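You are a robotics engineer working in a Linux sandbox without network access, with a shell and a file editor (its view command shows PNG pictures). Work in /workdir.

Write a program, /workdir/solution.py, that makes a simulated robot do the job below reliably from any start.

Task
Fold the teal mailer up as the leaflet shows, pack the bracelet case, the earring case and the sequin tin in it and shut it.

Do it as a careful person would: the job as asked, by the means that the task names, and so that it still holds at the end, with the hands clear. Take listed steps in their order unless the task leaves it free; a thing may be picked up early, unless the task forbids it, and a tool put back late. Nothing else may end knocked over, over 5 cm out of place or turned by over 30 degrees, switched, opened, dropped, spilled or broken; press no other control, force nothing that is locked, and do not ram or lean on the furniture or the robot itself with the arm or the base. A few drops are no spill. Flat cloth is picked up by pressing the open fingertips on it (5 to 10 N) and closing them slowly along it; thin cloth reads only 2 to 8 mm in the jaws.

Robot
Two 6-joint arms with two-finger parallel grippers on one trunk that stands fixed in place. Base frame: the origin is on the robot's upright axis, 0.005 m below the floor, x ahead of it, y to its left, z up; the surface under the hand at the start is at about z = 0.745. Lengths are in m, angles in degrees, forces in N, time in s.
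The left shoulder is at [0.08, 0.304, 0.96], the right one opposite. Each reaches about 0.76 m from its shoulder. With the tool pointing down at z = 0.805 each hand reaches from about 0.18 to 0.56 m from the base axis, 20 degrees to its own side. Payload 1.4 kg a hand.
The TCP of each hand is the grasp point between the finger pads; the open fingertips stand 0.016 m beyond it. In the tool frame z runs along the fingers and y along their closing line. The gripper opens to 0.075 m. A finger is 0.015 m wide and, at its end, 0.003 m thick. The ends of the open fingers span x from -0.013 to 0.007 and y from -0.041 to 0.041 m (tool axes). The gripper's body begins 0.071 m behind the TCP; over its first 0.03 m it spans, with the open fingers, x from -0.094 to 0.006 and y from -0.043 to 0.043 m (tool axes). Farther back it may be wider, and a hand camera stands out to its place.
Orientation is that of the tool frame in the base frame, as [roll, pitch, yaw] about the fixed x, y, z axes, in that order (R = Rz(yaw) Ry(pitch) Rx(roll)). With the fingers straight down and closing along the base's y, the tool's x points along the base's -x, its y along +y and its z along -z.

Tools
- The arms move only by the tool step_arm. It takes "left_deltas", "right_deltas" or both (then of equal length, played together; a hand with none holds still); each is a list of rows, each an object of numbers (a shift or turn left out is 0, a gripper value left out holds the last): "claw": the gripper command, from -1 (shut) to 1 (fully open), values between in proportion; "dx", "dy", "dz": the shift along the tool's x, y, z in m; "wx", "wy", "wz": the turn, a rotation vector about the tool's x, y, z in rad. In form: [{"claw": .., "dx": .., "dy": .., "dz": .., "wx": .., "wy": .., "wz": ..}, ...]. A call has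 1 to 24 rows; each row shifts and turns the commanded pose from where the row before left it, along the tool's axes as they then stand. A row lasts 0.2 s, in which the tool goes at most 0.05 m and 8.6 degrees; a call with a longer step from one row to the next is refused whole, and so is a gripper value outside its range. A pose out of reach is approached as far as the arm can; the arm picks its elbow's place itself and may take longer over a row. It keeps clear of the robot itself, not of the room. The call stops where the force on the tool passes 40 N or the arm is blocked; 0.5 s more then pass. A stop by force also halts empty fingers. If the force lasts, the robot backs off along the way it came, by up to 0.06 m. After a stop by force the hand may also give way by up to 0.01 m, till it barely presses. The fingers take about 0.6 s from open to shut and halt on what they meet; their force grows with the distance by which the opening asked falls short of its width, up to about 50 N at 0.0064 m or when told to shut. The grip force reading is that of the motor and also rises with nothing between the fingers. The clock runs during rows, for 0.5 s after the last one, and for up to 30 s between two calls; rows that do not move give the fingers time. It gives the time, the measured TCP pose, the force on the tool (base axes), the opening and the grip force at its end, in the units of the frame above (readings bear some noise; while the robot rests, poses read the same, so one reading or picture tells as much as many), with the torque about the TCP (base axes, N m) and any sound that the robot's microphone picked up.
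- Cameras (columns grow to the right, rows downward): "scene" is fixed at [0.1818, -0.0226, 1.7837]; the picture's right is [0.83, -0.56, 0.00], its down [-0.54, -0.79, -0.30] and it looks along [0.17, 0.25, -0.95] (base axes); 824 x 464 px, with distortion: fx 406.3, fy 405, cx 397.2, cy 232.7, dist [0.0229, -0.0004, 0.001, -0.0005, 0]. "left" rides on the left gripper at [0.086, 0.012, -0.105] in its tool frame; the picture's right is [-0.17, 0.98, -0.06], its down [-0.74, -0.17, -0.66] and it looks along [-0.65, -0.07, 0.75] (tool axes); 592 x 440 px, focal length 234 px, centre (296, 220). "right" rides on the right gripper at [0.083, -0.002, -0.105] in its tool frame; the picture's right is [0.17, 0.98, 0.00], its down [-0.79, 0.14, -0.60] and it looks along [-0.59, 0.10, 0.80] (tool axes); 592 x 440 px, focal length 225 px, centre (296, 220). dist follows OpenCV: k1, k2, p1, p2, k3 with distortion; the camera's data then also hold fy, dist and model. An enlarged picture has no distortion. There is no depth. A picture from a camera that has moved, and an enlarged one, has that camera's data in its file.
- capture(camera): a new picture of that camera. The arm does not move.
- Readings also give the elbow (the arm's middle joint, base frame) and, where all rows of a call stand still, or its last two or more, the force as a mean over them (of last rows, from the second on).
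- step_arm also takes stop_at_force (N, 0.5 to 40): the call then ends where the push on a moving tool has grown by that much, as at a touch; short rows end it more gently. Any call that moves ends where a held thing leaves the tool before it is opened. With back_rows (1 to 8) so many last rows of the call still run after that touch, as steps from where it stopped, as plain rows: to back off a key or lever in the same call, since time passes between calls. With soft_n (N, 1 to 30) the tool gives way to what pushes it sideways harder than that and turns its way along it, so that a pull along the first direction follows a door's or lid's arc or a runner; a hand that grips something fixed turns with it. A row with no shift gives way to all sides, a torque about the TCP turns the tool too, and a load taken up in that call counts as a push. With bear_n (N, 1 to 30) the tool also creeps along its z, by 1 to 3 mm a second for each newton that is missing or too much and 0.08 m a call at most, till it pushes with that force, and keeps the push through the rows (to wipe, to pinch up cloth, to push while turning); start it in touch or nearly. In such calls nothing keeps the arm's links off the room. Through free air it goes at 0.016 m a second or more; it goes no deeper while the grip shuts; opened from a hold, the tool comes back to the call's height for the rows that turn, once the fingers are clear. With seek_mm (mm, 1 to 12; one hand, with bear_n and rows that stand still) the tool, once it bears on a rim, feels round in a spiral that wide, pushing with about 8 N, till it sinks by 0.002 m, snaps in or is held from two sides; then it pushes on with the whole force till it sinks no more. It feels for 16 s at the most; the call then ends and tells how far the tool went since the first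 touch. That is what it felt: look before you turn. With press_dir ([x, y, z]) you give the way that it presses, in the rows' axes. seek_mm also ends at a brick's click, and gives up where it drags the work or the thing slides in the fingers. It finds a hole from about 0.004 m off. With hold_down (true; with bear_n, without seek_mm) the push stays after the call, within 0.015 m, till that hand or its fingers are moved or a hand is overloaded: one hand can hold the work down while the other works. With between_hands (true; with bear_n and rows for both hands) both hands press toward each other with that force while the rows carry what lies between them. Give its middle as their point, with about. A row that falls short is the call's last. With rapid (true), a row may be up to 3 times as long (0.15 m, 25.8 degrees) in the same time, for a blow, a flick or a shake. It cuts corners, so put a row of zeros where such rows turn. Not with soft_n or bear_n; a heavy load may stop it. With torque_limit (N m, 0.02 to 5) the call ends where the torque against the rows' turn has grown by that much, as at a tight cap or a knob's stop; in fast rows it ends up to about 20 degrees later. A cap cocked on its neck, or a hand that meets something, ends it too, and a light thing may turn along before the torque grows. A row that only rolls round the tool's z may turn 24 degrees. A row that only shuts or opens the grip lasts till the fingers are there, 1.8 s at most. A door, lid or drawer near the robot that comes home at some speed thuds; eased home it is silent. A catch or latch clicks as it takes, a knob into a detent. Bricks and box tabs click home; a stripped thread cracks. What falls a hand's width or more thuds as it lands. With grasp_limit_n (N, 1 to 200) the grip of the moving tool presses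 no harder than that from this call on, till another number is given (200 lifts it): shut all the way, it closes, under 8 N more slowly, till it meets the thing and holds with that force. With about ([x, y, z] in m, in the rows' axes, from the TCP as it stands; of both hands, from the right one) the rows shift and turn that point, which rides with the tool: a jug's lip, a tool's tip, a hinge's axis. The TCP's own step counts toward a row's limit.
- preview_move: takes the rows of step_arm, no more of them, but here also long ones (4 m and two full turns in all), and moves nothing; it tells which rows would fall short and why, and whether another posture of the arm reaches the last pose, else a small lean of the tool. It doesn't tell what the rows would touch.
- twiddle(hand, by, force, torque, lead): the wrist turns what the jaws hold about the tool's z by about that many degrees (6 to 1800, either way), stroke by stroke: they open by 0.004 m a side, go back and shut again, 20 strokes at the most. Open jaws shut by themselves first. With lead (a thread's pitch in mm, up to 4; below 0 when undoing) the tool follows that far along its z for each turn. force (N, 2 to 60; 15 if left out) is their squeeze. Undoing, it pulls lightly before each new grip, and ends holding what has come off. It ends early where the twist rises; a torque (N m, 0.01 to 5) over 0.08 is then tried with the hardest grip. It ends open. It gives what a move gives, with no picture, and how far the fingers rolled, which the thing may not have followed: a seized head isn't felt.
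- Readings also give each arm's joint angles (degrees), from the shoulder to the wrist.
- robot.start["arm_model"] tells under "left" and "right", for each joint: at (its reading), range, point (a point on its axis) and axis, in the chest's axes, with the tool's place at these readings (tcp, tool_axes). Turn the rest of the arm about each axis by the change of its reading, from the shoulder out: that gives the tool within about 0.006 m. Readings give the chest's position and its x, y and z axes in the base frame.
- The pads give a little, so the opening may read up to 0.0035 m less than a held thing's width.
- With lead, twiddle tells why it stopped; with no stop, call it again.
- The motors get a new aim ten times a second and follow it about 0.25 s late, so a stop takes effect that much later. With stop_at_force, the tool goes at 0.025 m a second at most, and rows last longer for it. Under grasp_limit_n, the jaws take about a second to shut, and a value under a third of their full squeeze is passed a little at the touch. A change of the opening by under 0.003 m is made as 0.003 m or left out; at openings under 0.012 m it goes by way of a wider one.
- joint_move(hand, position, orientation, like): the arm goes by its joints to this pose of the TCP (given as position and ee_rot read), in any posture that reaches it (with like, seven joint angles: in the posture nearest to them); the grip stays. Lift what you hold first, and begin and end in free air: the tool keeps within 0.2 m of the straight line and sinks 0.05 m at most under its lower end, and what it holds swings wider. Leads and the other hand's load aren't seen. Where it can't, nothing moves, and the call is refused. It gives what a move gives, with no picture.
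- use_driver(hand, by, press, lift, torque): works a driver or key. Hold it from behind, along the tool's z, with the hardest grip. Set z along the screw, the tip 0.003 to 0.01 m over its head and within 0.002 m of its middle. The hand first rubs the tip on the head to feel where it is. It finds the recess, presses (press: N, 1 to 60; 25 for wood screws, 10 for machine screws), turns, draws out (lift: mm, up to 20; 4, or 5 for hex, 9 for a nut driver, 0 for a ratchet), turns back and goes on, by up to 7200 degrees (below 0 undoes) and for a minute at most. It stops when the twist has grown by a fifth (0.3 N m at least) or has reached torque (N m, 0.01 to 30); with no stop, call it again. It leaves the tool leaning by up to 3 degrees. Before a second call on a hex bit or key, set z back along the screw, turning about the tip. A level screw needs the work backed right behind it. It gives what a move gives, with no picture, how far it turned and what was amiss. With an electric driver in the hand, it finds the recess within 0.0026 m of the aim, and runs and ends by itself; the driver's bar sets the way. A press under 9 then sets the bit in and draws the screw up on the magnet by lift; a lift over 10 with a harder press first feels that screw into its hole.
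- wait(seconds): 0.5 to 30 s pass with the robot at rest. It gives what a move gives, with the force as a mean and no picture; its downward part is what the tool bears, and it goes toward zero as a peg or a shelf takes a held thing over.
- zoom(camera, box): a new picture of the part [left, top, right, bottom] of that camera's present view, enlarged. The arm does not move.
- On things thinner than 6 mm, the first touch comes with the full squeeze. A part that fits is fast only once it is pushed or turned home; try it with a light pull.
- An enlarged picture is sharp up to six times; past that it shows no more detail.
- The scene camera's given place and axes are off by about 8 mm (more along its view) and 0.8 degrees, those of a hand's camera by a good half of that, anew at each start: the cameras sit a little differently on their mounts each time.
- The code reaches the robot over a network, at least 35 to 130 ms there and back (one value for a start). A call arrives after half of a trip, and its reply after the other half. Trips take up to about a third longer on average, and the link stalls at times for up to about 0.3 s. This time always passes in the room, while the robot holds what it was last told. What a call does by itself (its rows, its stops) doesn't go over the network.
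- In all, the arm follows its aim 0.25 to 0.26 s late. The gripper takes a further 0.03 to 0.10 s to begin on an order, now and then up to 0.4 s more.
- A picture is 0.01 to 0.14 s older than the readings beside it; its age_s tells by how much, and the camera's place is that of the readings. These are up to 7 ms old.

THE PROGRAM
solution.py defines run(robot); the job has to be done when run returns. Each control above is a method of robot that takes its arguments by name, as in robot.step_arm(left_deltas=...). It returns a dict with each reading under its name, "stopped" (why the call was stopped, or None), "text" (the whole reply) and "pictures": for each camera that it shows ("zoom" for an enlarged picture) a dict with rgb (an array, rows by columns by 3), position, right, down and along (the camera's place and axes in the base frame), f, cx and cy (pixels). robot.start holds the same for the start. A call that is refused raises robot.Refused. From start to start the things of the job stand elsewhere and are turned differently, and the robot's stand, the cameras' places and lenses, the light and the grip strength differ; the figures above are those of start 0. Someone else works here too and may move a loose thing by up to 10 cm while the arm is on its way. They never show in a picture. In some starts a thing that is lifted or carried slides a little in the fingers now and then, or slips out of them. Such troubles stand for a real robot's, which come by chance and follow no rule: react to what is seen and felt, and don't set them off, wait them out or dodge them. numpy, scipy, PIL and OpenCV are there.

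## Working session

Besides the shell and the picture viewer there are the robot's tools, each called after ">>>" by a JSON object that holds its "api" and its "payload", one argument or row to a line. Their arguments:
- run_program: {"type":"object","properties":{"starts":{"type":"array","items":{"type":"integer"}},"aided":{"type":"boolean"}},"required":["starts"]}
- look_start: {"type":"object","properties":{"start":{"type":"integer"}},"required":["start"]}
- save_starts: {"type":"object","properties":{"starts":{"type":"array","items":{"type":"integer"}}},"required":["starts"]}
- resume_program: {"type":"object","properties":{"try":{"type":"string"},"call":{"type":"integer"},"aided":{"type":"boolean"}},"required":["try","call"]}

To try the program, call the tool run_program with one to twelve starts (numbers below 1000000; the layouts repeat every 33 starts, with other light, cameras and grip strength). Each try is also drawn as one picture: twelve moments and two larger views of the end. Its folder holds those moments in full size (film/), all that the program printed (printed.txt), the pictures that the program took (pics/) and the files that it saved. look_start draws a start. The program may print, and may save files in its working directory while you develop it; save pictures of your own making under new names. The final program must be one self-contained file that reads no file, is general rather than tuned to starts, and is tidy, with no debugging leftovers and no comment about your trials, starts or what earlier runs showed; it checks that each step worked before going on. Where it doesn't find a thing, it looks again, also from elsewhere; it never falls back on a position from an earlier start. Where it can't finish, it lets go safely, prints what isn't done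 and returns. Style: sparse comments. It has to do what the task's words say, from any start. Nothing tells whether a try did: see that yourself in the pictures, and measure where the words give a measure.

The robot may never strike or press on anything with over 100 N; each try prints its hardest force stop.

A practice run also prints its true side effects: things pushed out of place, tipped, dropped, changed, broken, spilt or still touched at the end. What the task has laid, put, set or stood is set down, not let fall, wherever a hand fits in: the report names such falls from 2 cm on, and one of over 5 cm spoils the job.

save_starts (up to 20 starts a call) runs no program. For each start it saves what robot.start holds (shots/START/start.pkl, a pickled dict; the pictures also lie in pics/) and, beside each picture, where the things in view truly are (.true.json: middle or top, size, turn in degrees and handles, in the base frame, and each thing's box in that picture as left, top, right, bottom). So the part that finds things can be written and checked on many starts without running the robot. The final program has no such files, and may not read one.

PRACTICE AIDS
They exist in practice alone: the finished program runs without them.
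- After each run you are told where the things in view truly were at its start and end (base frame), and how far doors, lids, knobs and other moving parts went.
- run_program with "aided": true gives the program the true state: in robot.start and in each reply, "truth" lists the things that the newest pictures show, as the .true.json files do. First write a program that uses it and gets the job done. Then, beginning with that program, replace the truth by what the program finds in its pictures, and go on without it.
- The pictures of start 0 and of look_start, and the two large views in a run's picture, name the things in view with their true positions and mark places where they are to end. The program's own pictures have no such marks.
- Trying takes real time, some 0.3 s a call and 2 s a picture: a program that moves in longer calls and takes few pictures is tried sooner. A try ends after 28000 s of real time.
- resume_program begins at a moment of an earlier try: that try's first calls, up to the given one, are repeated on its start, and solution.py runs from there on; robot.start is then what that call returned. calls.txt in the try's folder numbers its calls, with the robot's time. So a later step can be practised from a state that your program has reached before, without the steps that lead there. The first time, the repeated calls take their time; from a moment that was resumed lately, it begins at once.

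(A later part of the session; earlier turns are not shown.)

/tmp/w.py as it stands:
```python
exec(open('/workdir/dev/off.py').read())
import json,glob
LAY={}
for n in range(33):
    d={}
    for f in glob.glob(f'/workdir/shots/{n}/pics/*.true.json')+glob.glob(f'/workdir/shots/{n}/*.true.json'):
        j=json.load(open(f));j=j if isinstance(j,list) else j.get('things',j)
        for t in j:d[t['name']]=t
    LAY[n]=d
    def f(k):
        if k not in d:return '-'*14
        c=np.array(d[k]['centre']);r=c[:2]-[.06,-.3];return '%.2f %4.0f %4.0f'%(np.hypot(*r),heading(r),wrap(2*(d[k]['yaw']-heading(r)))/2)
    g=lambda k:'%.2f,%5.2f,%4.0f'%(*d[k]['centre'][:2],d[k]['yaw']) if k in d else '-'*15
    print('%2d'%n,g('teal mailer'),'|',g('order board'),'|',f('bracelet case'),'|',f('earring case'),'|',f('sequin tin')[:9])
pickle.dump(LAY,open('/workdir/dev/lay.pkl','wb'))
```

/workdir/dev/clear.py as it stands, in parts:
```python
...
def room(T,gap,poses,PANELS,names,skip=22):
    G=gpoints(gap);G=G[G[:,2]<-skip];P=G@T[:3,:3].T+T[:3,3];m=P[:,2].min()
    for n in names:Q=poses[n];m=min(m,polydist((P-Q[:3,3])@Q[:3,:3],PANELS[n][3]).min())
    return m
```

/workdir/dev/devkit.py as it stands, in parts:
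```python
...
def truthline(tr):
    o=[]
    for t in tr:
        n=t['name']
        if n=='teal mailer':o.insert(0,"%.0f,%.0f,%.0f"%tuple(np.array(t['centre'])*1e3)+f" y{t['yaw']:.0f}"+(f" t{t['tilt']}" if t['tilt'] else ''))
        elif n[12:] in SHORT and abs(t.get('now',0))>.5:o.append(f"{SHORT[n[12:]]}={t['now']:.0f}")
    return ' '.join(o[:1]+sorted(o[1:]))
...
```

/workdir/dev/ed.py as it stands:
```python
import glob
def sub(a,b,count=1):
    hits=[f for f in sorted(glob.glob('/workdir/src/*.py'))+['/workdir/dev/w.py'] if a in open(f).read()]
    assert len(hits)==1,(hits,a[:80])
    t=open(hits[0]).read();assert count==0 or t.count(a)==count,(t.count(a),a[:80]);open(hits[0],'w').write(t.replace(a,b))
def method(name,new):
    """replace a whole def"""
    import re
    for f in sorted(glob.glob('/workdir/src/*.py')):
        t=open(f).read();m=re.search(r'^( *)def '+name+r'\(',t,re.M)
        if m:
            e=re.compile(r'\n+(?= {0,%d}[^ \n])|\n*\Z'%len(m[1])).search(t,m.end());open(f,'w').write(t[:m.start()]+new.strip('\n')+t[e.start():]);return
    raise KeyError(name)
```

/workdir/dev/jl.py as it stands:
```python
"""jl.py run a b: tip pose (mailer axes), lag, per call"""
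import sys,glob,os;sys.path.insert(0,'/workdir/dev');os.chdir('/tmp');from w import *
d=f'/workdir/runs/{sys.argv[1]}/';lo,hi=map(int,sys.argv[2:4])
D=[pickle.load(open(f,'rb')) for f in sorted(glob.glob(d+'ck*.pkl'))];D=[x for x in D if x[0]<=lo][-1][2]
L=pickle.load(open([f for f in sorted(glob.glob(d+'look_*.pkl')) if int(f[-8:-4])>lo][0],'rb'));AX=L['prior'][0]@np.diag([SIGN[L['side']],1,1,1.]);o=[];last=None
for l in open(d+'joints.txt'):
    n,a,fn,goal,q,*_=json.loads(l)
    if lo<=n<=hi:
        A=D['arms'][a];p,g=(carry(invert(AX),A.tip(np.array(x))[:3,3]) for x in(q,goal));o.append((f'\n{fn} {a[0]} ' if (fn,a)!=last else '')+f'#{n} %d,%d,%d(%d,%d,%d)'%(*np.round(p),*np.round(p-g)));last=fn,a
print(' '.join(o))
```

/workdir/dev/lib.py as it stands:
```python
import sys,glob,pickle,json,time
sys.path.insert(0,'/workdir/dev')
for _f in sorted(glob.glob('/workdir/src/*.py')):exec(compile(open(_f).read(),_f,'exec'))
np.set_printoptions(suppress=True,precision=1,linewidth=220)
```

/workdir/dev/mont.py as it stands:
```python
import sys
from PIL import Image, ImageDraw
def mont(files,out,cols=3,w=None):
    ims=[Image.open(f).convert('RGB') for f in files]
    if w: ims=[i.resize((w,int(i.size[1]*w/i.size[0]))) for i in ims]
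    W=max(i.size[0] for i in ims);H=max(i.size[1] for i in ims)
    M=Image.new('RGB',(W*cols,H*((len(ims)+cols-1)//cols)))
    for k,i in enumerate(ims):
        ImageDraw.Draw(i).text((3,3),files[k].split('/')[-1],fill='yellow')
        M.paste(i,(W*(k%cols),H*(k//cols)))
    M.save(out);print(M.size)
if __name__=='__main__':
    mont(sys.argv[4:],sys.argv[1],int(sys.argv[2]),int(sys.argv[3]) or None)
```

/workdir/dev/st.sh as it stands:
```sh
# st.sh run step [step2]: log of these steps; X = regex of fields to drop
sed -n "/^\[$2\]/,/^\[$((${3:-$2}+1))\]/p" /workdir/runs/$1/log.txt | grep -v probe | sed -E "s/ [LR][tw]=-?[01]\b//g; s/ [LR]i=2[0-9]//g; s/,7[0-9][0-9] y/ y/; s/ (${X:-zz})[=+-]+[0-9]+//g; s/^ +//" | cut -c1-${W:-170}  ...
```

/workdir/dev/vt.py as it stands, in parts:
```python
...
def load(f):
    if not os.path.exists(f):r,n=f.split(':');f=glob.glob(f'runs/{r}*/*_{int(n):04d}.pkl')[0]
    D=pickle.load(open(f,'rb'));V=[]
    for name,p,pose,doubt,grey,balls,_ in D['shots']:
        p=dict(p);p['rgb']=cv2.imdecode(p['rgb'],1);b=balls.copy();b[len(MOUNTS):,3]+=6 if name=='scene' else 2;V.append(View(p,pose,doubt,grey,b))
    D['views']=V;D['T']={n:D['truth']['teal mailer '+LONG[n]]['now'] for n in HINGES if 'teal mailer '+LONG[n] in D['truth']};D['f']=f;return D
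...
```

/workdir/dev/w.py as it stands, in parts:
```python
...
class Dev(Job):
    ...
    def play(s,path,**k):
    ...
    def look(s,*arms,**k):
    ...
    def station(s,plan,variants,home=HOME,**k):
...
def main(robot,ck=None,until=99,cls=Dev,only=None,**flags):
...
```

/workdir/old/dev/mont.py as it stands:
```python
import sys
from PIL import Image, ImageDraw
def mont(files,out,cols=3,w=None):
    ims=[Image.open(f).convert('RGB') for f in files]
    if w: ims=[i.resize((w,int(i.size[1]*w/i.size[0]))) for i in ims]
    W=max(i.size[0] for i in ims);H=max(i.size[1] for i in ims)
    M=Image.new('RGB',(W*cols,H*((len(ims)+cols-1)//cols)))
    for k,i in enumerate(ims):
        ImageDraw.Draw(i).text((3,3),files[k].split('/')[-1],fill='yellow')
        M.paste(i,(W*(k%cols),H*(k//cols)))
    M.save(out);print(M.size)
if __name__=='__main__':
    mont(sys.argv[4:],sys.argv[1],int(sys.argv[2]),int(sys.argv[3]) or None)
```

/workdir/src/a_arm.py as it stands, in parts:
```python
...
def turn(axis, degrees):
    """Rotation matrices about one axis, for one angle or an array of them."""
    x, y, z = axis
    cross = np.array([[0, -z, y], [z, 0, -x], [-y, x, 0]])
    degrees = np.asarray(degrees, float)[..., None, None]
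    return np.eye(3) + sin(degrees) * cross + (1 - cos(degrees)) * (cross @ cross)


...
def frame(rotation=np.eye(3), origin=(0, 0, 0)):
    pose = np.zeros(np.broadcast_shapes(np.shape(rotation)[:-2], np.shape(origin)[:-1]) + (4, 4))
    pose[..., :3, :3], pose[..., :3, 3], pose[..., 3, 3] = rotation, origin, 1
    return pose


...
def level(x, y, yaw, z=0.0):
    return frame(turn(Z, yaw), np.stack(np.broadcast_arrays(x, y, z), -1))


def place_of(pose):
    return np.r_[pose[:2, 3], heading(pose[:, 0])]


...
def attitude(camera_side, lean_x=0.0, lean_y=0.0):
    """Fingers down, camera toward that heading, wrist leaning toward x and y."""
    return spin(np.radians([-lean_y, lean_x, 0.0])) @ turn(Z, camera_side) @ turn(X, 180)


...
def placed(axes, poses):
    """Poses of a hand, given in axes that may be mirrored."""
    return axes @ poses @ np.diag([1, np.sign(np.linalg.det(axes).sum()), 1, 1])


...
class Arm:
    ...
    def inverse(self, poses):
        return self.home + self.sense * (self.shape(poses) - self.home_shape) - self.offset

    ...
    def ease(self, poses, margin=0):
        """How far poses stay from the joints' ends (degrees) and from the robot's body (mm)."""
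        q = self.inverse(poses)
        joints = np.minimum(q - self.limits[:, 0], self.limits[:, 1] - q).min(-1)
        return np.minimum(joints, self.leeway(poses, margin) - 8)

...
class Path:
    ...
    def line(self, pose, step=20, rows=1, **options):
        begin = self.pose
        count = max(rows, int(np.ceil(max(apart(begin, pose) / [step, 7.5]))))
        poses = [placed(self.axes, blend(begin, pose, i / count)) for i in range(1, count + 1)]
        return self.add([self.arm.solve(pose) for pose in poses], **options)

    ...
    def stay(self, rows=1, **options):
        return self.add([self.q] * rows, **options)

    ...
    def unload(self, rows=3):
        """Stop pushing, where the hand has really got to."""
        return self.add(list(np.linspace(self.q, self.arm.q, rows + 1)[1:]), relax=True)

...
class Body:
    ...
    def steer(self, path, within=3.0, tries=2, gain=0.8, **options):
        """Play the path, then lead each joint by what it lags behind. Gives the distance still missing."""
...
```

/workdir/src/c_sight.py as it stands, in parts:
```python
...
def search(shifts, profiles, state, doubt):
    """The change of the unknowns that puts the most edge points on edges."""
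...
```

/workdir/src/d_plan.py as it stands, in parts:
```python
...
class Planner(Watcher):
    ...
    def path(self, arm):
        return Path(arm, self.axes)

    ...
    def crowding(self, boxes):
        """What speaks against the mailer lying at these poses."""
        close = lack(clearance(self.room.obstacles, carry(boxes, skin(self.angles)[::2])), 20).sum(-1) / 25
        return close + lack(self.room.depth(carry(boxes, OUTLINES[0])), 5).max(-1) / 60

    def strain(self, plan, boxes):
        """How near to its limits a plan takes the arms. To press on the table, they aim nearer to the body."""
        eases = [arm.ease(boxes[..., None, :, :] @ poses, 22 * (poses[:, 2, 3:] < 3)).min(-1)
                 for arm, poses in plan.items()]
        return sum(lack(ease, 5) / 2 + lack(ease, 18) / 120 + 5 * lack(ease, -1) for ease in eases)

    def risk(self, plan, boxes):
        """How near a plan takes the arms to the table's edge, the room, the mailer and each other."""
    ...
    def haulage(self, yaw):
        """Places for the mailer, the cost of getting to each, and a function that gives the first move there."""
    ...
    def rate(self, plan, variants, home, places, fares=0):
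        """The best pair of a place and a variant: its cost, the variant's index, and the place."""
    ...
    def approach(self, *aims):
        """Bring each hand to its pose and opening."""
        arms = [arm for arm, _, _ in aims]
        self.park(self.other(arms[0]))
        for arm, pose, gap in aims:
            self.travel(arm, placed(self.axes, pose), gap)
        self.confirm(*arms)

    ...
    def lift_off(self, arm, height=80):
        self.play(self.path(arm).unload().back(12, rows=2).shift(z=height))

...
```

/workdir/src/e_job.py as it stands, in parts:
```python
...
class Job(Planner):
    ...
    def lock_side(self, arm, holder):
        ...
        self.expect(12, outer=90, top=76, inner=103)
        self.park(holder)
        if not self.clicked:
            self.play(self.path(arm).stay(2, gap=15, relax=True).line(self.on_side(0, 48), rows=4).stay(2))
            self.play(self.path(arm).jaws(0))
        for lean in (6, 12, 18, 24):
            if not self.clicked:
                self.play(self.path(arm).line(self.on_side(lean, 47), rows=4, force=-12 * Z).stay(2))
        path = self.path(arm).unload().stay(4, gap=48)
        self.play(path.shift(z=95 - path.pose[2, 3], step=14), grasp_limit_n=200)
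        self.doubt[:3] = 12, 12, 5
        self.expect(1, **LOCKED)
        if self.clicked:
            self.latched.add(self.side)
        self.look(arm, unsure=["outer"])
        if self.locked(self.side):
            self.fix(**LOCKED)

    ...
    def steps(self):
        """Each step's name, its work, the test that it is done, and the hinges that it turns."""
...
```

View /workdir/dev/a.png

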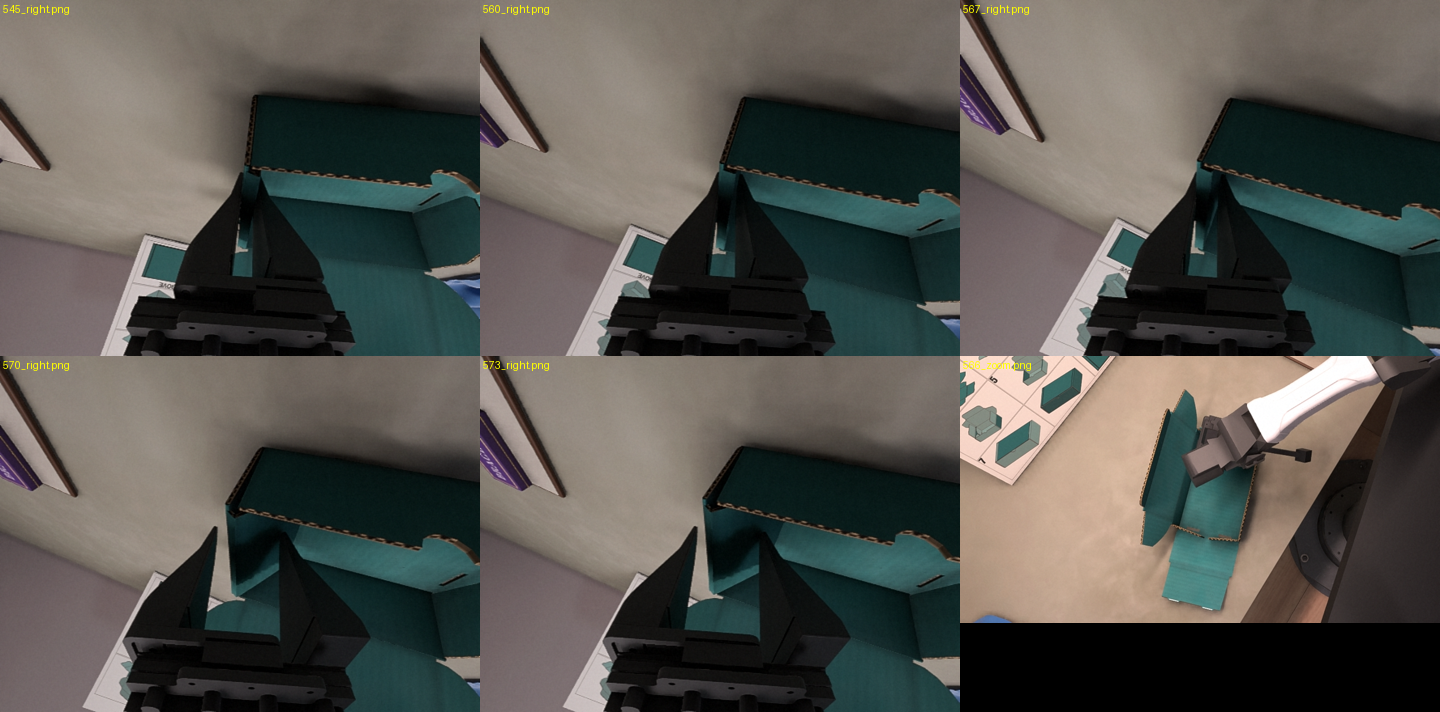

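```bash
cd /workdir && cat > /tmp/t6.py <<'E'
import glob,re,json
for d in sorted(glob.glob('/workdir/runs/10[2-9]_start*/')+glob.glob('/workdir/runs/1[1-9]?_start*/')):
    try:L=open(d+'log.txt').read().split('\n');J=[json.loads(l) for l in open(d+'joints.txt')]
    except Exception:continue
    for i,l in enumerate(L):
        if 'click' in l and J:
            n=int(re.search(r'#(\d+)',l)[1]);p=[x for x in L[:i] if re.match(r'  #\d+ \d',x)][-1];n0=int(re.search(r'#(\d+)',p)[1]);k=sum(n0<j[0]<=n for j in J)
            a=[j for j in J if j[0]>=n][0][1][0].upper();g=lambda x:' '.join(re.findall(rf'(?:B|F|{a}[tio]|{a}be)=-?\d+',x))
            print(d[14:-1],a,n,'play',k,l.count('click'),'|',g(p),'|',g([x for x in L[i:] if re.match(r'  #\d+ \d',x)][0]))
E
python3 /tmp/t6.py
```

```text
103_start0 R 462 play 15 2 | F=89 Rbe=84 Ri=17 Ro=41 Rt=44 | B=84 F=90 Rbe=84 Ri=66 Ro=52 Rt=45
103_start0 L 539 play 14 2 | F=88 Lbe=84 Li=18 Lo=37 Lt=44 | B=88 F=88 Lbe=90 Li=95 Lo=90 Lt=84
103_start1 R 476 play 15 2 | B=79 F=89 Rbe=83 Ri=14 Ro=40 Rt=46 | B=84 F=86 Rbe=84 Ri=70 Ro=52 Rt=45
103_start1 L 552 play 15 2 | F=89 Lbe=81 Li=20 Lo=33 Lt=50 | B=88 F=89 Lbe=90 Li=101 Lo=90 Lt=79
103_start2 R 573 play 15 2 | B=81 F=90 Rbe=82 Ri=57 Ro=49 Rt=47 | B=88 F=88 Rbe=90 Ri=103 Ro=90 Rt=76
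103_start2 L 637 play 13 2 | F=88 Lbe=83 Li=11 Lo=34 Lt=50 | B=89 F=89 Lbe=90 Li=100 Lo=90 Lt=80
103_start3 R 468 play 13 2 | B=82 F=89 Rbe=83 Ri=16 Ro=37 Rt=50 | B=88 F=89 Rbe=90 Ri=101 Ro=90 Rt=78
103_start3 L 545 play 15 2 | F=90 Lbe=84 Li=18 Lo=37 Lt=46 | B=89 F=90 Lbe=90 Li=100 Lo=90 Lt=79
106_start4 R 597 play 15 2 | B=81 F=90 Rbe=82 Ri=18 Ro=33 Rt=51 | B=88 F=88 Rbe=90 Ri=107 Ro=90 Rt=72
106_start4 L 675 play 13 2 | F=89 Lbe=84 Li=18 Lo=36 Lt=45 | B=89 F=90 Lbe=90 Li=98 Lo=90 Lt=81
106_start5 R 463 play 15 2 | B=79 F=90 Rbe=84 Ri=17 Ro=40 Rt=46 | B=84 F=89 Rbe=84 Ri=69 Ro=52 Rt=46
106_start5 L 637 play 13 2 | F=89 Lbe=82 Li=19 Lo=32 Lt=50 | B=87 F=88 Lbe=90 Li=102 Lo=90 Lt=77
106_start6 R 477 play 15 2 | B=78 F=90 Rbe=85 Ri=18 Ro=35 Rt=49 | B=87 F=87 Rbe=90 Ri=106 Ro=90 Rt=72
106_start6 L 555 play 14 2 | B=89 F=89 Li=20 Lo=31 Lt=48 | B=89 F=89 Lbe=90 Li=98 Lo=90 Lt=81
106_start7 R 444 play 14 2 | B=80 F=89 Rbe=83 Ri=20 Ro=33 Rt=49 | B=88 F=89 Rbe=90 Ri=104 Ro=90 Rt=75
106_start7 L 522 play 14 2 | F=89 Lbe=83 Li=16 Lo=36 Lt=48 | B=89 F=89 Lbe=90 Li=101 Lo=90 Lt=78
```

```bash
cd /workdir && cat > solution.py <<'E'
import sys;sys.path.insert(0,'/workdir/dev');from devkit import *
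def run(robot):
    r=Spy(robot,463)
    def see():log(r.last['right_finger_gap'],r.last['right_force'],r.last['right_position'],truthline({t['name']:t for c in('scene','right') for t in r.capture(camera=c)['truth']}.values()))
    for g in (17,22,30,48):
        r.step_arm(right_deltas=[{'claw':2*g/75-1}]*2);see()
    r.step_arm(right_deltas=[{'dz':-.02}]*3);see()
E
```

```text
(no output)
```

>>> {"api": "resume_program", "payload": {
  "try": "106_start5",
  "call": 463,
  "aided": true
}}

```text
start 5: the program ran to its end; ended at 920 s after 15 calls; force stops 0; side effects: none; picture: runs/109_start5/film.png
truly, at the start (base frame, m): teal mailer middle [0.438, 0.118, 0.737], turned -114.0 degrees; bracelet case middle [0.47, -0.264, 0.753], turned 171.0 degrees; teal mailer inside top [0.442, 0.116, 0.739], turned -114.0 degrees; earring case middle [0.352, -0.247, 0.753], turned -33.0 degrees; sequin tin middle [0.288, -0.221, 0.753], turned 109.0 degrees; order board middle [0.381, -0.24, 0.74], turned -98.0 degrees; teal mailer right front ear middle [0.304, 0.044, 0.737], turned to -0.0 degrees (shut 90.0, open 0.0); teal mailer right inner wall middle [0.356, -0.064, 0.737], turned to 0.0 degrees (shut 90.0, open 0.0); teal mailer front wall middle [0.353, 0.156, 0.737], turned to 0.0 degrees (shut 90.0, open 0.0); teal mailer right outer wall middle [0.384, -0.001, 0.737], turned to 0.0 degrees (shut 90.0, open 0.0); teal mailer right wall top middle [0.37, -0.032, 0.737], turned to 0.0 degrees (shut 90.0, open 0.0); teal mailer right back ear middle [0.471, -0.032, 0.737], turned to 0.0 degrees (shut 90.0, open 0.0); teal mailer left front ear middle [0.405, 0.267, 0.737], turned to -0.0 degrees (shut 90.0, open 0.0); teal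 mailer back wall middle [0.523, 0.079, 0.737], turned to -0.0 degrees (shut 90.0, open 0.0); teal mailer right lid wing middle [0.561, -0.059, 0.737], turned to 0.0 degrees (shut 90.0, open 0.0); teal mailer left outer wall middle [0.492, 0.236, 0.737], turned to 0.0 degrees (shut 90.0, open 0.0)
truly, at the end (base frame, m): teal mailer middle [0.415, 0.121, 0.737], turned -83.0 degrees; bracelet case middle [0.47, -0.264, 0.753], turned 171.0 degrees; earring case middle [0.352, -0.247, 0.753], turned -33.0 degrees; sequin tin middle [0.288, -0.221, 0.753], turned 109.0 degrees; teal mailer right front ear middle [0.392, 0.022, 0.767], turned to 89.6 degrees (shut 90.0, open 0.0); teal mailer right wall top middle [0.426, 0.026, 0.801], turned to 76.4 degrees (shut 90.0, open 0.0); teal mailer right inner wall middle [0.425, 0.03, 0.771], turned to 102.7 degrees (shut 90.0, open 0.0); teal mailer right outer wall middle [0.426, 0.023, 0.769], turned to 89.7 degrees (shut 90.0, open 0.0); teal mailer right back ear middle [0.461, 0.03, 0.768], turned to 89.6 degrees (shut 90.0, open 0.0); teal mailer front wall middle [0.354, 0.114, 0.768], turned to 89.9 degrees (shut 90.0, open 0.0); teal mailer right lid wing middle [0.503, 0.02, 0.86], turned to 0.1 degrees (shut 90.0, open 0.0); teal mailer back wall middle [0.477, 0.128, 0.769], turned to 88.2 degrees (shut 90.0, open 0.0); teal mailer lid middle [0.49, 0.129, 0.859], turned to -10.2 degrees (shut 90.0, open 0.0); teal mailer left front ear middle [0.369, 0.215, 0.767], turned to 81.6 degrees (shut 90.0, open 0.0); teal mailer left back ear middle [0.439, 0.223, 0.768], turned to 81.7 degrees (shut 90.0, open 0.0); teal mailer tuck flap middle [0.499, 0.13, 0.945], turned to 18.6 degrees (shut 90.0, open 0.0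)
truly, parts that move: teal mailer right front ear turns from 90 (shut) to 0 (open) degrees: -0 at the start, -0 to 90 on the way, 89.6 at the end; teal mailer right inner wall turns from 90 (shut) to 0 (open) degrees: 0 at the start, 0 to 122 on the way, 102.7 at the end; teal mailer front wall turns from 90 (shut) to 0 (open) degrees: 0 at the start, 0 to 90.1 on the way, 89.9 at the end; teal mailer right outer wall turns from 90 (shut) to 0 (open) degrees: 0 at the start, 0 to 90.5 on the way, 89.7 at the end; teal mailer right wall top turns from 90 (shut) to 0 (open) degrees: 0 at the start, 0 to 80.4 on the way, 76.4 at the end; teal mailer right back ear turns from 90 (shut) to 0 (open) degrees: 0 at the start, 0 to 90 on the way, 89.6 at the end; teal mailer left front ear turns from 90 (shut) to 0 (open) degrees: -0 at the start, -0 to 82 on the way, 81.6 at the end; teal mailer back wall turns from 90 (shut) to 0 (open) degrees: -0 at the start, -0 to 88.2 on the way, 88.2 at the end
```

```bash
cd /workdir && sed -E 's/ (L[a-z]*|T|Rw)=-?[0-9]+//g' runs/109_start5/log.txt | cut -c1-160
```

```text
0.0217 [-1.1, -3.5, 7.1] [0.4071, 0.0242, 0.7687] 424,125,740 y-81 t2 B=88 F=90 Rbe=90 Rfe=90 Ri=101 Ro=90 Rt=79
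0.0241 [1.6, -0.1, 4.8] [0.4037, 0.0197, 0.7652] 423,122,738 y-80 B=88 F=90 Rbe=90 Rfe=90 Ri=103 Ro=90 Rt=78
0.0301 [-1.1, -2.3, 2.4] [0.4023, 0.0173, 0.763] 423,120,737 y-80 B=88 F=90 Rbe=90 Rfe=90 Ri=103 Ro=90 Rt=76
0.0479 [-2.0, -2.9, 4.6] [0.4036, 0.0113, 0.7664] 423,121,737 y-80 B=88 F=90 Rbe=90 Rfe=90 Ri=103 Ro=90 Rt=76
0.0483 [-0.9, -1.1, -0.8] [0.3796, 0.0244, 0.7995] 415,121,737 y-83 B=88 F=90 Rbe=90 Rfe=90 Ri=103 Ro=90 Rt=76
```

```bash
cd /workdir && cat > /tmp/e.py <<'E'
import sys;sys.path.insert(0,'dev')
from ed import *
sub('''        path = self.path(arm).unload().stay(4, gap=48)
''','''        # Jaws that squeeze without leaning would lever the tabs out again, so they open first.
        self.play(self.path(arm).stay(2, gap=24).stay(3, gap=48))
        path = self.path(arm).unload(2)
''')
E
python3 /tmp/e.py; grep "^\[14\]" runs/106_start4/log.txt; cat > solution.py <<'E'
import sys;sys.path.insert(0,'/workdir/dev');from w import *
class T(Dev):
    def seat(s,side):
        def pose(camera,tilt,z):return frame(turn(X,tilt)@attitude(camera),(92.5,-8,z))
        def plan(arm,camera,tilt):return {arm:[pose(camera,tilt,64),pose(camera,tilt,110)]}
        arm,camera,tilt=s.station(plan,[(0,side,*w) for w in product(s.arms.values(),(0,180),(10,20))])
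        s.approach((arm,pose(camera,tilt,110),NARROW))
        s.steer(s.path(arm).line(pose(camera,tilt,78),10),within=1.5,tries=3)
        s.play(s.path(arm).line(pose(camera,tilt,64),4).stay(2))
        for f in (5,10,15,20):s.play(s.path(arm).stay(3,force=-f*Z))
        s.lift_off(arm,50);s.look(arm)
    def pack(s,name):
        s.seat('right');s.seat('left')
def run(robot):main(robot,ck='106_start4/ck14.pkl',until=15,cls=T,TRIES=1,TRACE=['seat'],CAM='own zoom')
E
X='[LR][bf]e|L|[LR][tio]|T' N=60 bash dev/st.sh 106_start4 7;
```

```text
[14] pack the bracelet case #679 t=1260 real=1832
[7] raise the front wall #245 t=432 real=517
station 610>17 R458,248,-30
#248 385,276 y13 B=89 F=24 |535,0.94 e2,1,-0
#256 465,244 y-32 B=83 F=25 |602,0.92 e3,5,-0
station 338>13 L445,258,-30
#260 465,244 y-32 B=83 F=25 |529,0.91 e0,-4,-0
#269 457,260 y-27 B=81 F=27 |547,0.94 e-2,-5,-1
station 238>14 L364,303,-34
#272 457,260 y-27 B=81 F=27 |478,0.96 e-3,-4,-1
#281 387,307 y-34 B=81 F=25 |534,0.93 e-0,-5,0
station 341>14 L468,239,-31
#284 387,307 y-34 B=81 F=25 |511,0.93 e-2,-3,0
#293 489,239 y-33 B=81 F=28 |542,0.96 e-1,-4,-1
station 337>10 L461,248,-31
#296 489,239 y-33 B=81 F=28 |574,0.92 e-0,-3,-0
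#305 481,253 y-34 B=80 F=26 |594,0.92 e-0,-5,-1
station 336>11 L436,260,-32
#308 481,253 y-34 B=80 F=26 |585,0.93 e-0,-3,-0
#317 457,259 y-36 B=80 F=26 |596,0.92 e-0,-5,0
station 336>10 L364,302,-33
#320 457,259 y-36 B=80 F=26 |545,0.97 e-2,-3,0
#329 389,305 y-35 B=80 F=26 |551,0.94 e-0,-6,-0
station 342>17 L470,237,-33
#332 389,305 y-35 B=80 F=26 |529,0.94 e-1,-4,-0
#341 489,238 y-35 B=80 F=29 |551,0.96 e-0,-4,0
station 336 r r,38
crowd,strain,risk [  0 332   0]  r: ease-8@[3] l:
#348 489,238 y-35 B=80 F=29 |629,0.96 e1,-1,0
#374 494,243 y-33 B=80 F=84 |818,0.95 e2,-1,0
[8] turn the right back ear in #374 t=662 real=859
```

>>> {"api": "resume_program", "payload": {
  "try": "106_start4",
  "call": 679,
  "aided": true
}}

```text
start 4: the program ran to its end; ended at 1305 s after 66 calls; force stops 0; side effects: none; picture: runs/110_start4/film.png
truly, at the start (base frame, m): teal mailer middle [0.431, 0.388, 0.744], turned -49.0 degrees; bracelet case middle [0.592, -0.025, 0.76], turned -60.0 degrees; teal mailer inside top [0.434, 0.391, 0.746], turned -49.0 degrees; earring case middle [0.513, 0.022, 0.76], turned 76.0 degrees; sequin tin middle [0.443, 0.087, 0.76], turned 46.0 degrees; teal mailer left front ear middle [0.281, 0.419, 0.744], turned to -0.0 degrees (shut 90.0, open 0.0); teal mailer front wall middle [0.361, 0.327, 0.744], turned to 0.0 degrees (shut 90.0, open 0.0); teal mailer left outer wall middle [0.345, 0.486, 0.744], turned to 0.0 degrees (shut 90.0, open 0.0); teal mailer left wall top middle [0.322, 0.512, 0.744], turned to 0.0 degrees (shut 90.0, open 0.0); teal mailer right front ear middle [0.443, 0.236, 0.744], turned to -0.0 degrees (shut 90.0, open 0.0); teal mailer left inner wall middle [0.299, 0.538, 0.744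], turned to 0.0 degrees (shut 90.0, open 0.0); teal mailer right outer wall middle [0.517, 0.291, 0.744], turned to 0.0 degrees (shut 90.0, open 0.0); teal mailer left back ear middle [0.419, 0.541, 0.744], turned to 0.0 degrees (shut 90.0, open 0.0); teal mailer back wall middle [0.501, 0.45, 0.744], turned to -0.0 degrees (shut 90.0, open 0.0); teal mailer right wall top middle [0.54, 0.265, 0.744], turned to 0.0 degrees (shut 90.0, open 0.0); teal mailer right inner wall middle [0.563, 0.239, 0.744], turned to 0.0 degrees (shut 90.0, open 0.0)
truly, at the end (base frame, m): teal mailer middle [0.388, 0.277, 0.744], turned -93.0 degrees; bracelet case middle [0.625, -0.035, 0.76], turned -55.0 degrees; teal mailer inside top [0.392, 0.276, 0.746], turned -93.0 degrees; earring case middle [0.542, 0.005, 0.76], turned 81.0 degrees; sequin tin middle [0.46, 0.043, 0.76], turned 53.0 degrees; teal mailer left wall top middle [0.393, 0.372, 0.807], turned to 89.2 degrees (shut 90.0, open 0.0); teal mailer left lid wing middle [0.467, 0.383, 0.867], turned to -0.2 degrees (shut 90.0, open 0.0); teal mailer left inner wall middle [0.393, 0.368, 0.776], turned to 90.2 degrees (shut 90.0, open 0.0); teal mailer left outer wall middle [0.393, 0.375, 0.776], turned to 89.6 degrees (shut 90.0, open 0.0); teal mailer left front ear middle [0.359, 0.373, 0.775], turned to 89.5 degrees (shut 90.0, open 0.0); teal mailer lid middle [0.462, 0.273, 0.866], turned to -10.0 degrees (shut 90.0, open 0.0); teal mailer front wall middle [0.326, 0.28, 0.776], turned to 89.5 degrees (shut 90.0, open 0.0); teal mailer tuck flap middle [0.468, 0.273, 0.953], turned to 21.0 degrees (shut 90.0, open 0.0); teal mailer back wall middle [0.45, 0.274, 0.776], turned to 89.3 degrees (shut 90.0, open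 0.0); teal mailer right wall top middle [0.383, 0.181, 0.808], turned to 86.9 degrees (shut 90.0, open 0.0); teal mailer right inner wall middle [0.384, 0.185, 0.777], turned to 92.4 degrees (shut 90.0, open 0.0)
truly, parts that move: teal mailer left front ear turns from 90 (shut) to 0 (open) degrees: -0 at the start, -23.8 to 154.9 on the way, 89.5 at the end; teal mailer front wall turns from 90 (shut) to 0 (open) degrees: 0 at the start, 0 to 147.3 on the way, 89.5 at the end; teal mailer left outer wall turns from 90 (shut) to 0 (open) degrees: 0 at the start, -0.1 to 90.4 on the way, 89.6 at the end; teal mailer left wall top turns from 90 (shut) to 0 (open) degrees: 0 at the start, -0.7 to 90.3 on the way, 89.2 at the end; teal mailer right front ear turns from 90 (shut) to 0 (open) degrees: -0 at the start, -23.8 to 151.4 on the way, 89.5 at the end; teal mailer left inner wall turns from 90 (shut) to 0 (open) degrees: 0 at the start, -0.1 to 110.9 on the way, 90.2 at the end; teal mailer right outer wall turns from 90 (shut) to 0 (open) degrees: 0 at the start, -0.1 to 90.4 on the way, 89.6 at the end; teal mailer left back ear turns from 90 (shut) to 0 (open) degrees: 0 at the start, -58.9 to 158.5 on the way, 89.5 at the end
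```

```bash
cd /workdir && X='[LR][bf]e|L|[LR][ow]|T' N=60 bash dev/st.sh 110_start4 14; python3 dev/jl.py 106_start4 309 315;  python3 dev/jl.py 106_start4 321 327
```

```text
[14] pack the bracelet case #679 t=0 real=0
station 1 r l,180,10
#683 388,276 y-93 B=89 F=90 Lt=81 Ri=107 Rt=72 |459,0.92 e5,1,0
~686 seat l [ 96 -10  76] lag [-1 -3 -2] g4 F [-1  0  1] 388,276 y-93 B=89 F=90 Lt=81 Ri=107 Rt=72
~689 seat l [100  -5  78] lag [2 2 0] g4 F [-4 -3  0] 388,276 y-93 B=89 F=90 Lt=81 Ri=107 Rt=72
~692 seat l [96 -7 78] lag [-2 -1  0] g4 F [ 4  4 -1] 388,276 y-93 B=89 F=90 Lt=81 Ri=107 Rt=72
~695 seat l [99 -8 68] lag [ 1 -1  4] g4 F [0 0 6] 388,276 y-93 B=89 F=90 Lt=81 Ri=107 Rt=72
~698 seat l [98 -8 67] lag [ 0 -1  3] g4 F [ 1  0 10] 388,276 y-93 B=89 F=90 Lt=81 Ri=107 Rt=72
~701 seat l [98 -9 66] lag [ 0 -2  2] g3 F [-1 -1 13] 388,276 y-93 B=89 F=90 Lt=81 Ri=101 Rt=78
~704 seat l [ 99 -10  64] lag [ 1 -3  0] g3 F [ 0  0 17] 388,276 y-93 B=89 F=90 Lt=81 Ri=93 Rt=87
~707 seat l [ 98 -11  62] lag [ 0 -4 -2] g3 F [ 1 -1 22] 388,276 y-93 B=89 F=90 Lt=81 Ri=92 Rt=88
~710 lift_off l [ 97 -13 125] lag [-2  0  1] g4 F [ 0 -1 -2] 388,277 y-93 B=89 F=90 Lt=81 Ri=92 Rt=87
#712 388,277 y-93 B=89 F=90 Lt=81 Ri=92 Rt=87 |449,0.91 e6,1,0
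station 1 l l,180,10
#716 388,277 y-93 B=89 F=90 Li=98 Lt=81 Rt=87 |522,0.93 e0,1,0
~719 seat l [ 92 -11  76] lag [ 0 -4 -2] g4 F [0 1 2] 388,277 y-93 B=89 F=90 Li=98 Lt=81 Rt=87
~722 seat l [92 -5 78] lag [0 2 0] g4 F [ 1  3 -2] 388,277 y-93 B=89 F=90 Li=98 Lt=81 Rt=87
~725 seat l [92 -9 78] lag [ 0 -1  0] g4 F [ 0  1 -1] 388,277 y-93 B=89 F=90 Li=98 Lt=81 Rt=87
~728 seat l [92 -7 67] lag [0 0 3] g4 F [ 0 -2  5] 388,277 y-93 B=89 F=90 Li=98 Lt=81 Rt=87
~731 seat l [92 -8 66] lag [0 0 2] g4 F [ 0 -2  9] 388,277 y-93 B=89 F=90 Li=98 Lt=81 Rt=87
~734 seat l [92 -9 65] lag [ 0 -1  1] g4 F [-2 -2 13] 388,277 y-93 B=89 F=90 Li=97 Lt=82 Rt=87
~737 seat l [92 -9 63] lag [ 0 -2 -1] g3 F [ 1 -1 18] 388,277 y-93 B=89 F=90 Li=91 Lt=90 Rt=87
~740 seat l [ 93 -10  62] lag [ 0 -3 -2] g3 F [-1 -1 22] 388,277 y-93 B=89 F=90 Li=90 Lt=90 Rt=87
~743 lift_off l [ 94 -13 124] lag [ 1 -1  0] g4 F [-1  0 -2] 388,277 y-93 B=89 F=90 Li=90 Lt=89 Rt=87
#745 388,277 y-93 B=89 F=90 Li=90 Lt=89 Rt=87 |543,0.92 e-1,1,0
STOPPED at 14 pack the bracelet case

take_front l #309 -15,-93,45(-1,0,-1) #310 -14,-92,47(-1,1,0) #311 -15,-74,18(-2,1,0) 
clamp l #312 -16,-51,39(-2,4,4) 
tow l #313 -41,-80,40(0,5,3) #314 -40,-83,38(1,2,1) 
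leave_front l #315 -40,-128,60(0,0,-1)

take_front l #321 123,-94,47(-1,1,-1) #322 124,-96,48(0,-1,1) #323 123,-78,16(-2,1,-2) 
clamp l #324 122,-54,37(-2,4,2) 
tow l #325 40,-79,40(0,6,3) #326 40,-82,38(1,2,1) 
leave_front l #327 40,-128,60(0,-1,-1)
```

```bash
cd /workdir && cat > dev/why.py <<'E'
"""why.py run step lookno: costs of each variant at the place believed after that look, and a map of the best cost"""
exec(open('/workdir/dev/vt.py').read().split("if __name__")[0])
import w
r,step,n=sys.argv[1],int(sys.argv[2]),int(sys.argv[3])
_,T,S=pickle.load(open(f'runs/{r}/ck{step:02d}.pkl','rb'));S['latched']=S.pop('locked',S.get('latched'))
class K(Job):
    def station(s,plan,variants,home=HOME,**k):
        s.failed=[];print('at',place_of(s.box),'edge',s.room.edge,'board',place_of(s.board))
        def show(B):
          for extra,s.side,*A in variants:
            P={a:placed(s.mirror,np.array(k)) for a,k in plan(*A).items()};o=''
            for a,p in P.items():
                e=a.ease(B@p,22*(p[:,2,3:]<3));i=e.argmin();q=a.inverse(B@p[i]);m=np.minimum(q-a.limits[:,0],a.limits[:,1]-q);o+=f' {a.name[0]}{e[i]:.0f}@{i}'+(f'j{m.argmin()}' if m.min()<=e[i]+.01 else 'body')
            c=s.strain(P,B[None])[0]
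            if c<2000:print(s.side[0],'crowd %d strain %d risk %d'%(s.crowding(B[None])[0],c,s.risk(P,B[None])[0]),o)
        show(s.box);*ways,fm=s.haulage(home[2]);c,i,p=s.rate(plan,variants,home,*ways);print('best',c,i,p);show(level(*p,s.box[2,3]))
        for yaw in map(float,sys.argv[4:]):
            print('yaw',yaw,'y=',*range(80,400,30))
            for x in range(340,520,20):print(x,*['%3d'%min(999,s.rate(plan,variants,home,np.array([[x,y,yaw]]))[0]) for y in range(80,400,30)])
        sys.exit()
J=K.__new__(K);J.__dict__=S
if n:J.box,J.angles,J.doubt=load(f'{r}:{n}')['prior']
list(J.steps())[step][1]()
E
python3 dev/why.py 106_start4 7 320 -33 -50
```

```text
at [444.9 266.5 -33.7] edge (np.float64(301.0), np.float64(-0.19999999999999984)) board [532.  32. -26.]
l crowd 0 strain 332 risk 288  l44@0j3 r-8@0j2
l crowd 0 strain 345 risk 432  l44@0j3 r-8@1j3
l crowd 0 strain 737 risk 281  r-8@3j2 l-9@0j2
r crowd 0 strain 617 risk 0  r-8@3j2 l-7@0j5
r crowd 0 strain 332 risk 0  r-8@3j2 l28@0body
best 9.84449777619227 2 [364.9 302.5 -33.7]
l crowd 0 strain 334 risk 100  l5@1body r-8@0j2
l crowd 0 strain 334 risk 155  l5@1body r-8@0j2
l crowd 0 strain 1 risk 0  r5@1body l15@1j3
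yaw -33.0 y= 80 110 140 170 200 230 260 290 320 350 380
340 999 999 999 999 999 999 999 999 999 999 999
360 821 890 931 907 713 186  87  12 336 336 337
380 862 882 974 889 795 756 163  35 346 339 344
400 930 937 966 929 799 715 607 336 336 336 337
420 782 770 745 613 512 402  23 336 336 336 337
440 526 590 453 347 238  77   5 336 336 336 337
460 568 600 447 367 239  36 336 336 336 336 337
480 632 580 445 345 184  14 335 336 336 336 337
500 707 544 457 353 140 349 336 336 336 336 337
yaw -50.0 y= 80 110 140 170 200 230 260 290 320 350 380
340 999 999 999 999 999 999 999 999 999 999 999
360 999 999 999 999 999 999 999 999 999 999 999
380 707 999 999 999 982 571 436 368 350 335 356
400 950 885 862 850 738 621 248 161 368 340 337
420 688 709 723 705 647 514 484 357 335 335 335
440 479 509 481 460 332 235 452 338 335 335 335
460 510 549 548 423 343 530 398 335 335 335 335
480 556 569 529 443 274 480 364 334 335 335 335
500 617 571 555 390 253 460 339 334 335 335 335
```

```bash
cd /workdir && cat > dev/bd.py <<'E'
"""bd.py run: when things truly moved"""
import sys,glob,pickle,numpy as np
for r in sys.argv[1:]:
  last={};o=r
  for f in sorted(glob.glob(f'/workdir/runs/{r}/*_[0-9][0-9][0-9][0-9].pkl'),key=lambda f:f[-8:]):
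    D=pickle.load(open(f,'rb'))
    for n,t in D['truth'].items():
        if 'mailer' in n or 'centre' not in t:continue
        p=np.r_[np.array(t['centre'][:2])*1e3,t.get('yaw',0)]
        if n not in last:last[n]=p
        if np.abs(p-last[n])[:2].max()>(5 if n=='order board' else 25) and(D['step']<14 or n=='order board'):o+=f" [{D['step']}]#{int(f[-8:-4])} {n[:5]}"+'%+d%+d/%+d'%tuple(p-last[n]);last[n]=p
  print(o)
E
python3 dev/bd.py 106_start{4,5,6,7,8} 103_start{0,1,2,3};  X='[LR][bf]e|L|[LR][tio]|T|B|F' N=60 bash dev/st.sh 106_start4 8 12 | sed 's/|.*//' | tr '\n' ';'
```

```text
106_start4 [12]#535 brace+32-9/+5 [12]#535 earri+29-17/+5 [12]#535 sequi+16-44/+6 [14]#683 order+30-15/+5
106_start5
106_start6 [1]#39 brace+12+78/-5 [1]#39 earri+11+69/-5 [1]#39 sequi+6+61/-5 [1]#41 order+9+71/-5 [1]#55 brace-21-74/+7 [1]#55 earri-19-62/+7 [1]#55 sequi-13-50/+7 [1]#55 order-17-65/+7
106_start7
106_start8 [12]#647 order-6+6/+2
103_start0
103_start1 [1]#38 brace-1+70/+1 [1]#38 earri+0+72/+1 [1]#38 sequi-1+74/+1 [1]#40 order-1+72/+1 [1]#56 brace+1-75/-2 [1]#56 earri+1-78/-2 [1]#56 sequi+2-81/-1 [1]#56 order+1-78/-2 [17]#697 order+1-22/+0
103_start2
103_start3
[8] turn the right back ear in #374 t=662 real=859;station 460>28 L342,289,-102;#378 494,243 y-33 ;#388 356,283 y-105 ;station 26 r 50,0;crowd,strain,risk [ 0  1 24]  r: room1@[1, 11] l:;#394 356,283 y-105 ;#416 355,283 y-105 ;[9] turn the right front ear in #416 t=747 real=976;station 5451>25 L313,292,-66;#419 355,283 y-105 ;#427 326,289 y-69 ;station 14 r 50,40;#433 326,289 y-69 ;#449 326,289 y-68 ;[10] turn the left back ear in #449 t=826 real=1084;station 5347>7 L315,332,-75;#453 326,289 y-68 ;#461 330,328 y-78 ;station 3 l 70,0;#467 330,328 y-78 ;#489 330,326 y-78 ;[11] turn the left front ear in #489 t=899 real=1176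;station 1138>6 L350,335,-94;#493 330,326 y-78 ;#501 364,328 y-96 ;station 1 l 70,0;#507 364,328 y-96 ;#523 363,326 y-96 ;[12] lock the right wall #523 t=976 real=1277;station 1558>93 L335,119,-85;#526 363,326 y-96 ;#535 343,113 y-88 ;station 72 r 20;crowd,strain,risk [68  0  2]  r: l: arms10@[4, 0];#542 343,113 y-88 ;#566 343,111 y-88 ;#582 343,111 y-88 ;#597 !! heard: click, click;#601 367,168 y-92 ;[13] lock the left wall #601 t=1126 real=1554;
```

```bash
cd /workdir && X='[LR][bf]e|L|[LR][tio]|T|B|F' N=70 W=110 bash dev/st.sh 106_start4 14 17 | sed 's/|.*//; s/TROUBLE.*/TROUBLE/; s/thing //; s/ case//; s/  */ /g' | tr '\n' ';'; ls runs/106_start4/film; python3 - <<'E'
import pickle,glob
for f in sorted(glob.glob('/workdir/runs/106_start4/*_[0-9][0-9][0-9][0-9].pkl'),key=lambda f:f[-8:]):
    t=pickle.load(open(f,'rb'))['truth'].get('order board')
    if t and int(f[-8:-4])%3==0 or t and 'survey' in f:print(f[-8:-4],t['centre'][:2],t['yaw'],end='; ')
E
```

```text
[14] pack the bracelet #679 t=1260 real=1832;bracelet [ 0. -0.3 -0.6];station 1 l l;bracelet [14.8 -7.5 -0.6];bracelet [11.7 -5. -0.9];bracelet [ 0.3 -6.8 -0.4];#697 388,276 y-93 ;#706 391,276 y-93 ;bracelet [ 0.6 -0.6 0.6];bracelet [ 8.3 33.5 10. ] tilt 0;[15] pack the earring #709 t=1313 real=1884;earring [-0.4 -0.4 0.1];station 1 l l;earring [-6.2 -1.4 0.4];earring [-6.2 1. -0.8];earring [-6.1 2.2 -0.9];#724 391,276 y-93 ;#733 392,276 y-93 ;earring [-0.8 0.7 0.3];earring [-32. -20.7 10. ] tilt 0;[16] pack the sequin tin #735 t=1354 real=1928;sequin tin [-272.7 145.2 -3.7];station 4 l l;TROUBLE;#746 392,276 y-93 ;sequin tin [-272.7 145. -4.6];sequin tin [-271.7 144. -5.4];station 6 l l;TROUBLE;#758 392,276 y-93 ;sequin tin [-272.3 146.2 -3.4];sequin tin [-275.6 144.2 -3.6];station 8 l l;TROUBLE;#770 392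,276 y-93 ;sequin tin [-271.9 150.6 -3.4];station 11 l l;TROUBLE;#782 392,276 y-93 ;sequin tin [-1.8 0.8 1.3];station 9 l l;sequin tin [-10.6 -1.3 -4.1];sequin tin [-8.8 -0.5 6.8];sequin tin [-8.4 -0.6 7. ];#804 392,276 y-93 ;#813 392,276 y-93 ;sequin tin [ 32.3 -24.3 10. ] tilt 0;[17] fold the right wing #815 t=1507 real=2069;station 4735>6 L382,102,-72;#818 392,276 y-93 ;#827 387,99 y-75 ;station 1 r ;#834 387,99 y-75 ;#849 387,99 y-75 Rw=37 ;#864 387,100 y-74 Rw=94 ;[18] fold the left wing #864 t=1608 real=2282;00_0s.png
01_53s.png
02_113s.png
03_234s.png
04_445s.png
05_623s.png
06_857s.png
07_1069s.png
08_1378s.png
09_1452s.png
10_1530s.png
11_1732s.png
0030 [0.533, 0.018] -119.0; 0192 [0.533, 0.018] -119.0; 0348 [0.533, 0.018] -119.0; 0378 [0.533, 0.018] -119.0; 0717 [0.568, 0.0] -114.0; 0795 [0.568, 0.001] -114.0; 
```

```bash
cd /workdir/runs/106_start4 && ls pics | grep png | awk -F_ '$1>=733 && $1<=790' | tr '\n' ' '; python3 /workdir/dev/mont.py /workdir/dev/a.png 2 700 film/00_0s.png film/11_1732s.png $(ls pics/*_scene.png | awk -F'[/_]' '$2>=735' | head -1) $(ls pics/*_zoom.png | awk -F'[/_]' '$2>=736' | head -1)
```

```text
735_left.png 737_zoom.png 738_zoom.png 741_left.png 746_left.png 754_left.png 755_zoom.png 763_left.png 764_zoom.png 767_zoom.png 768_zoom.png 772_left.png 776_left.png 782_left.png 783_zoom.png (1400, 874)
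```

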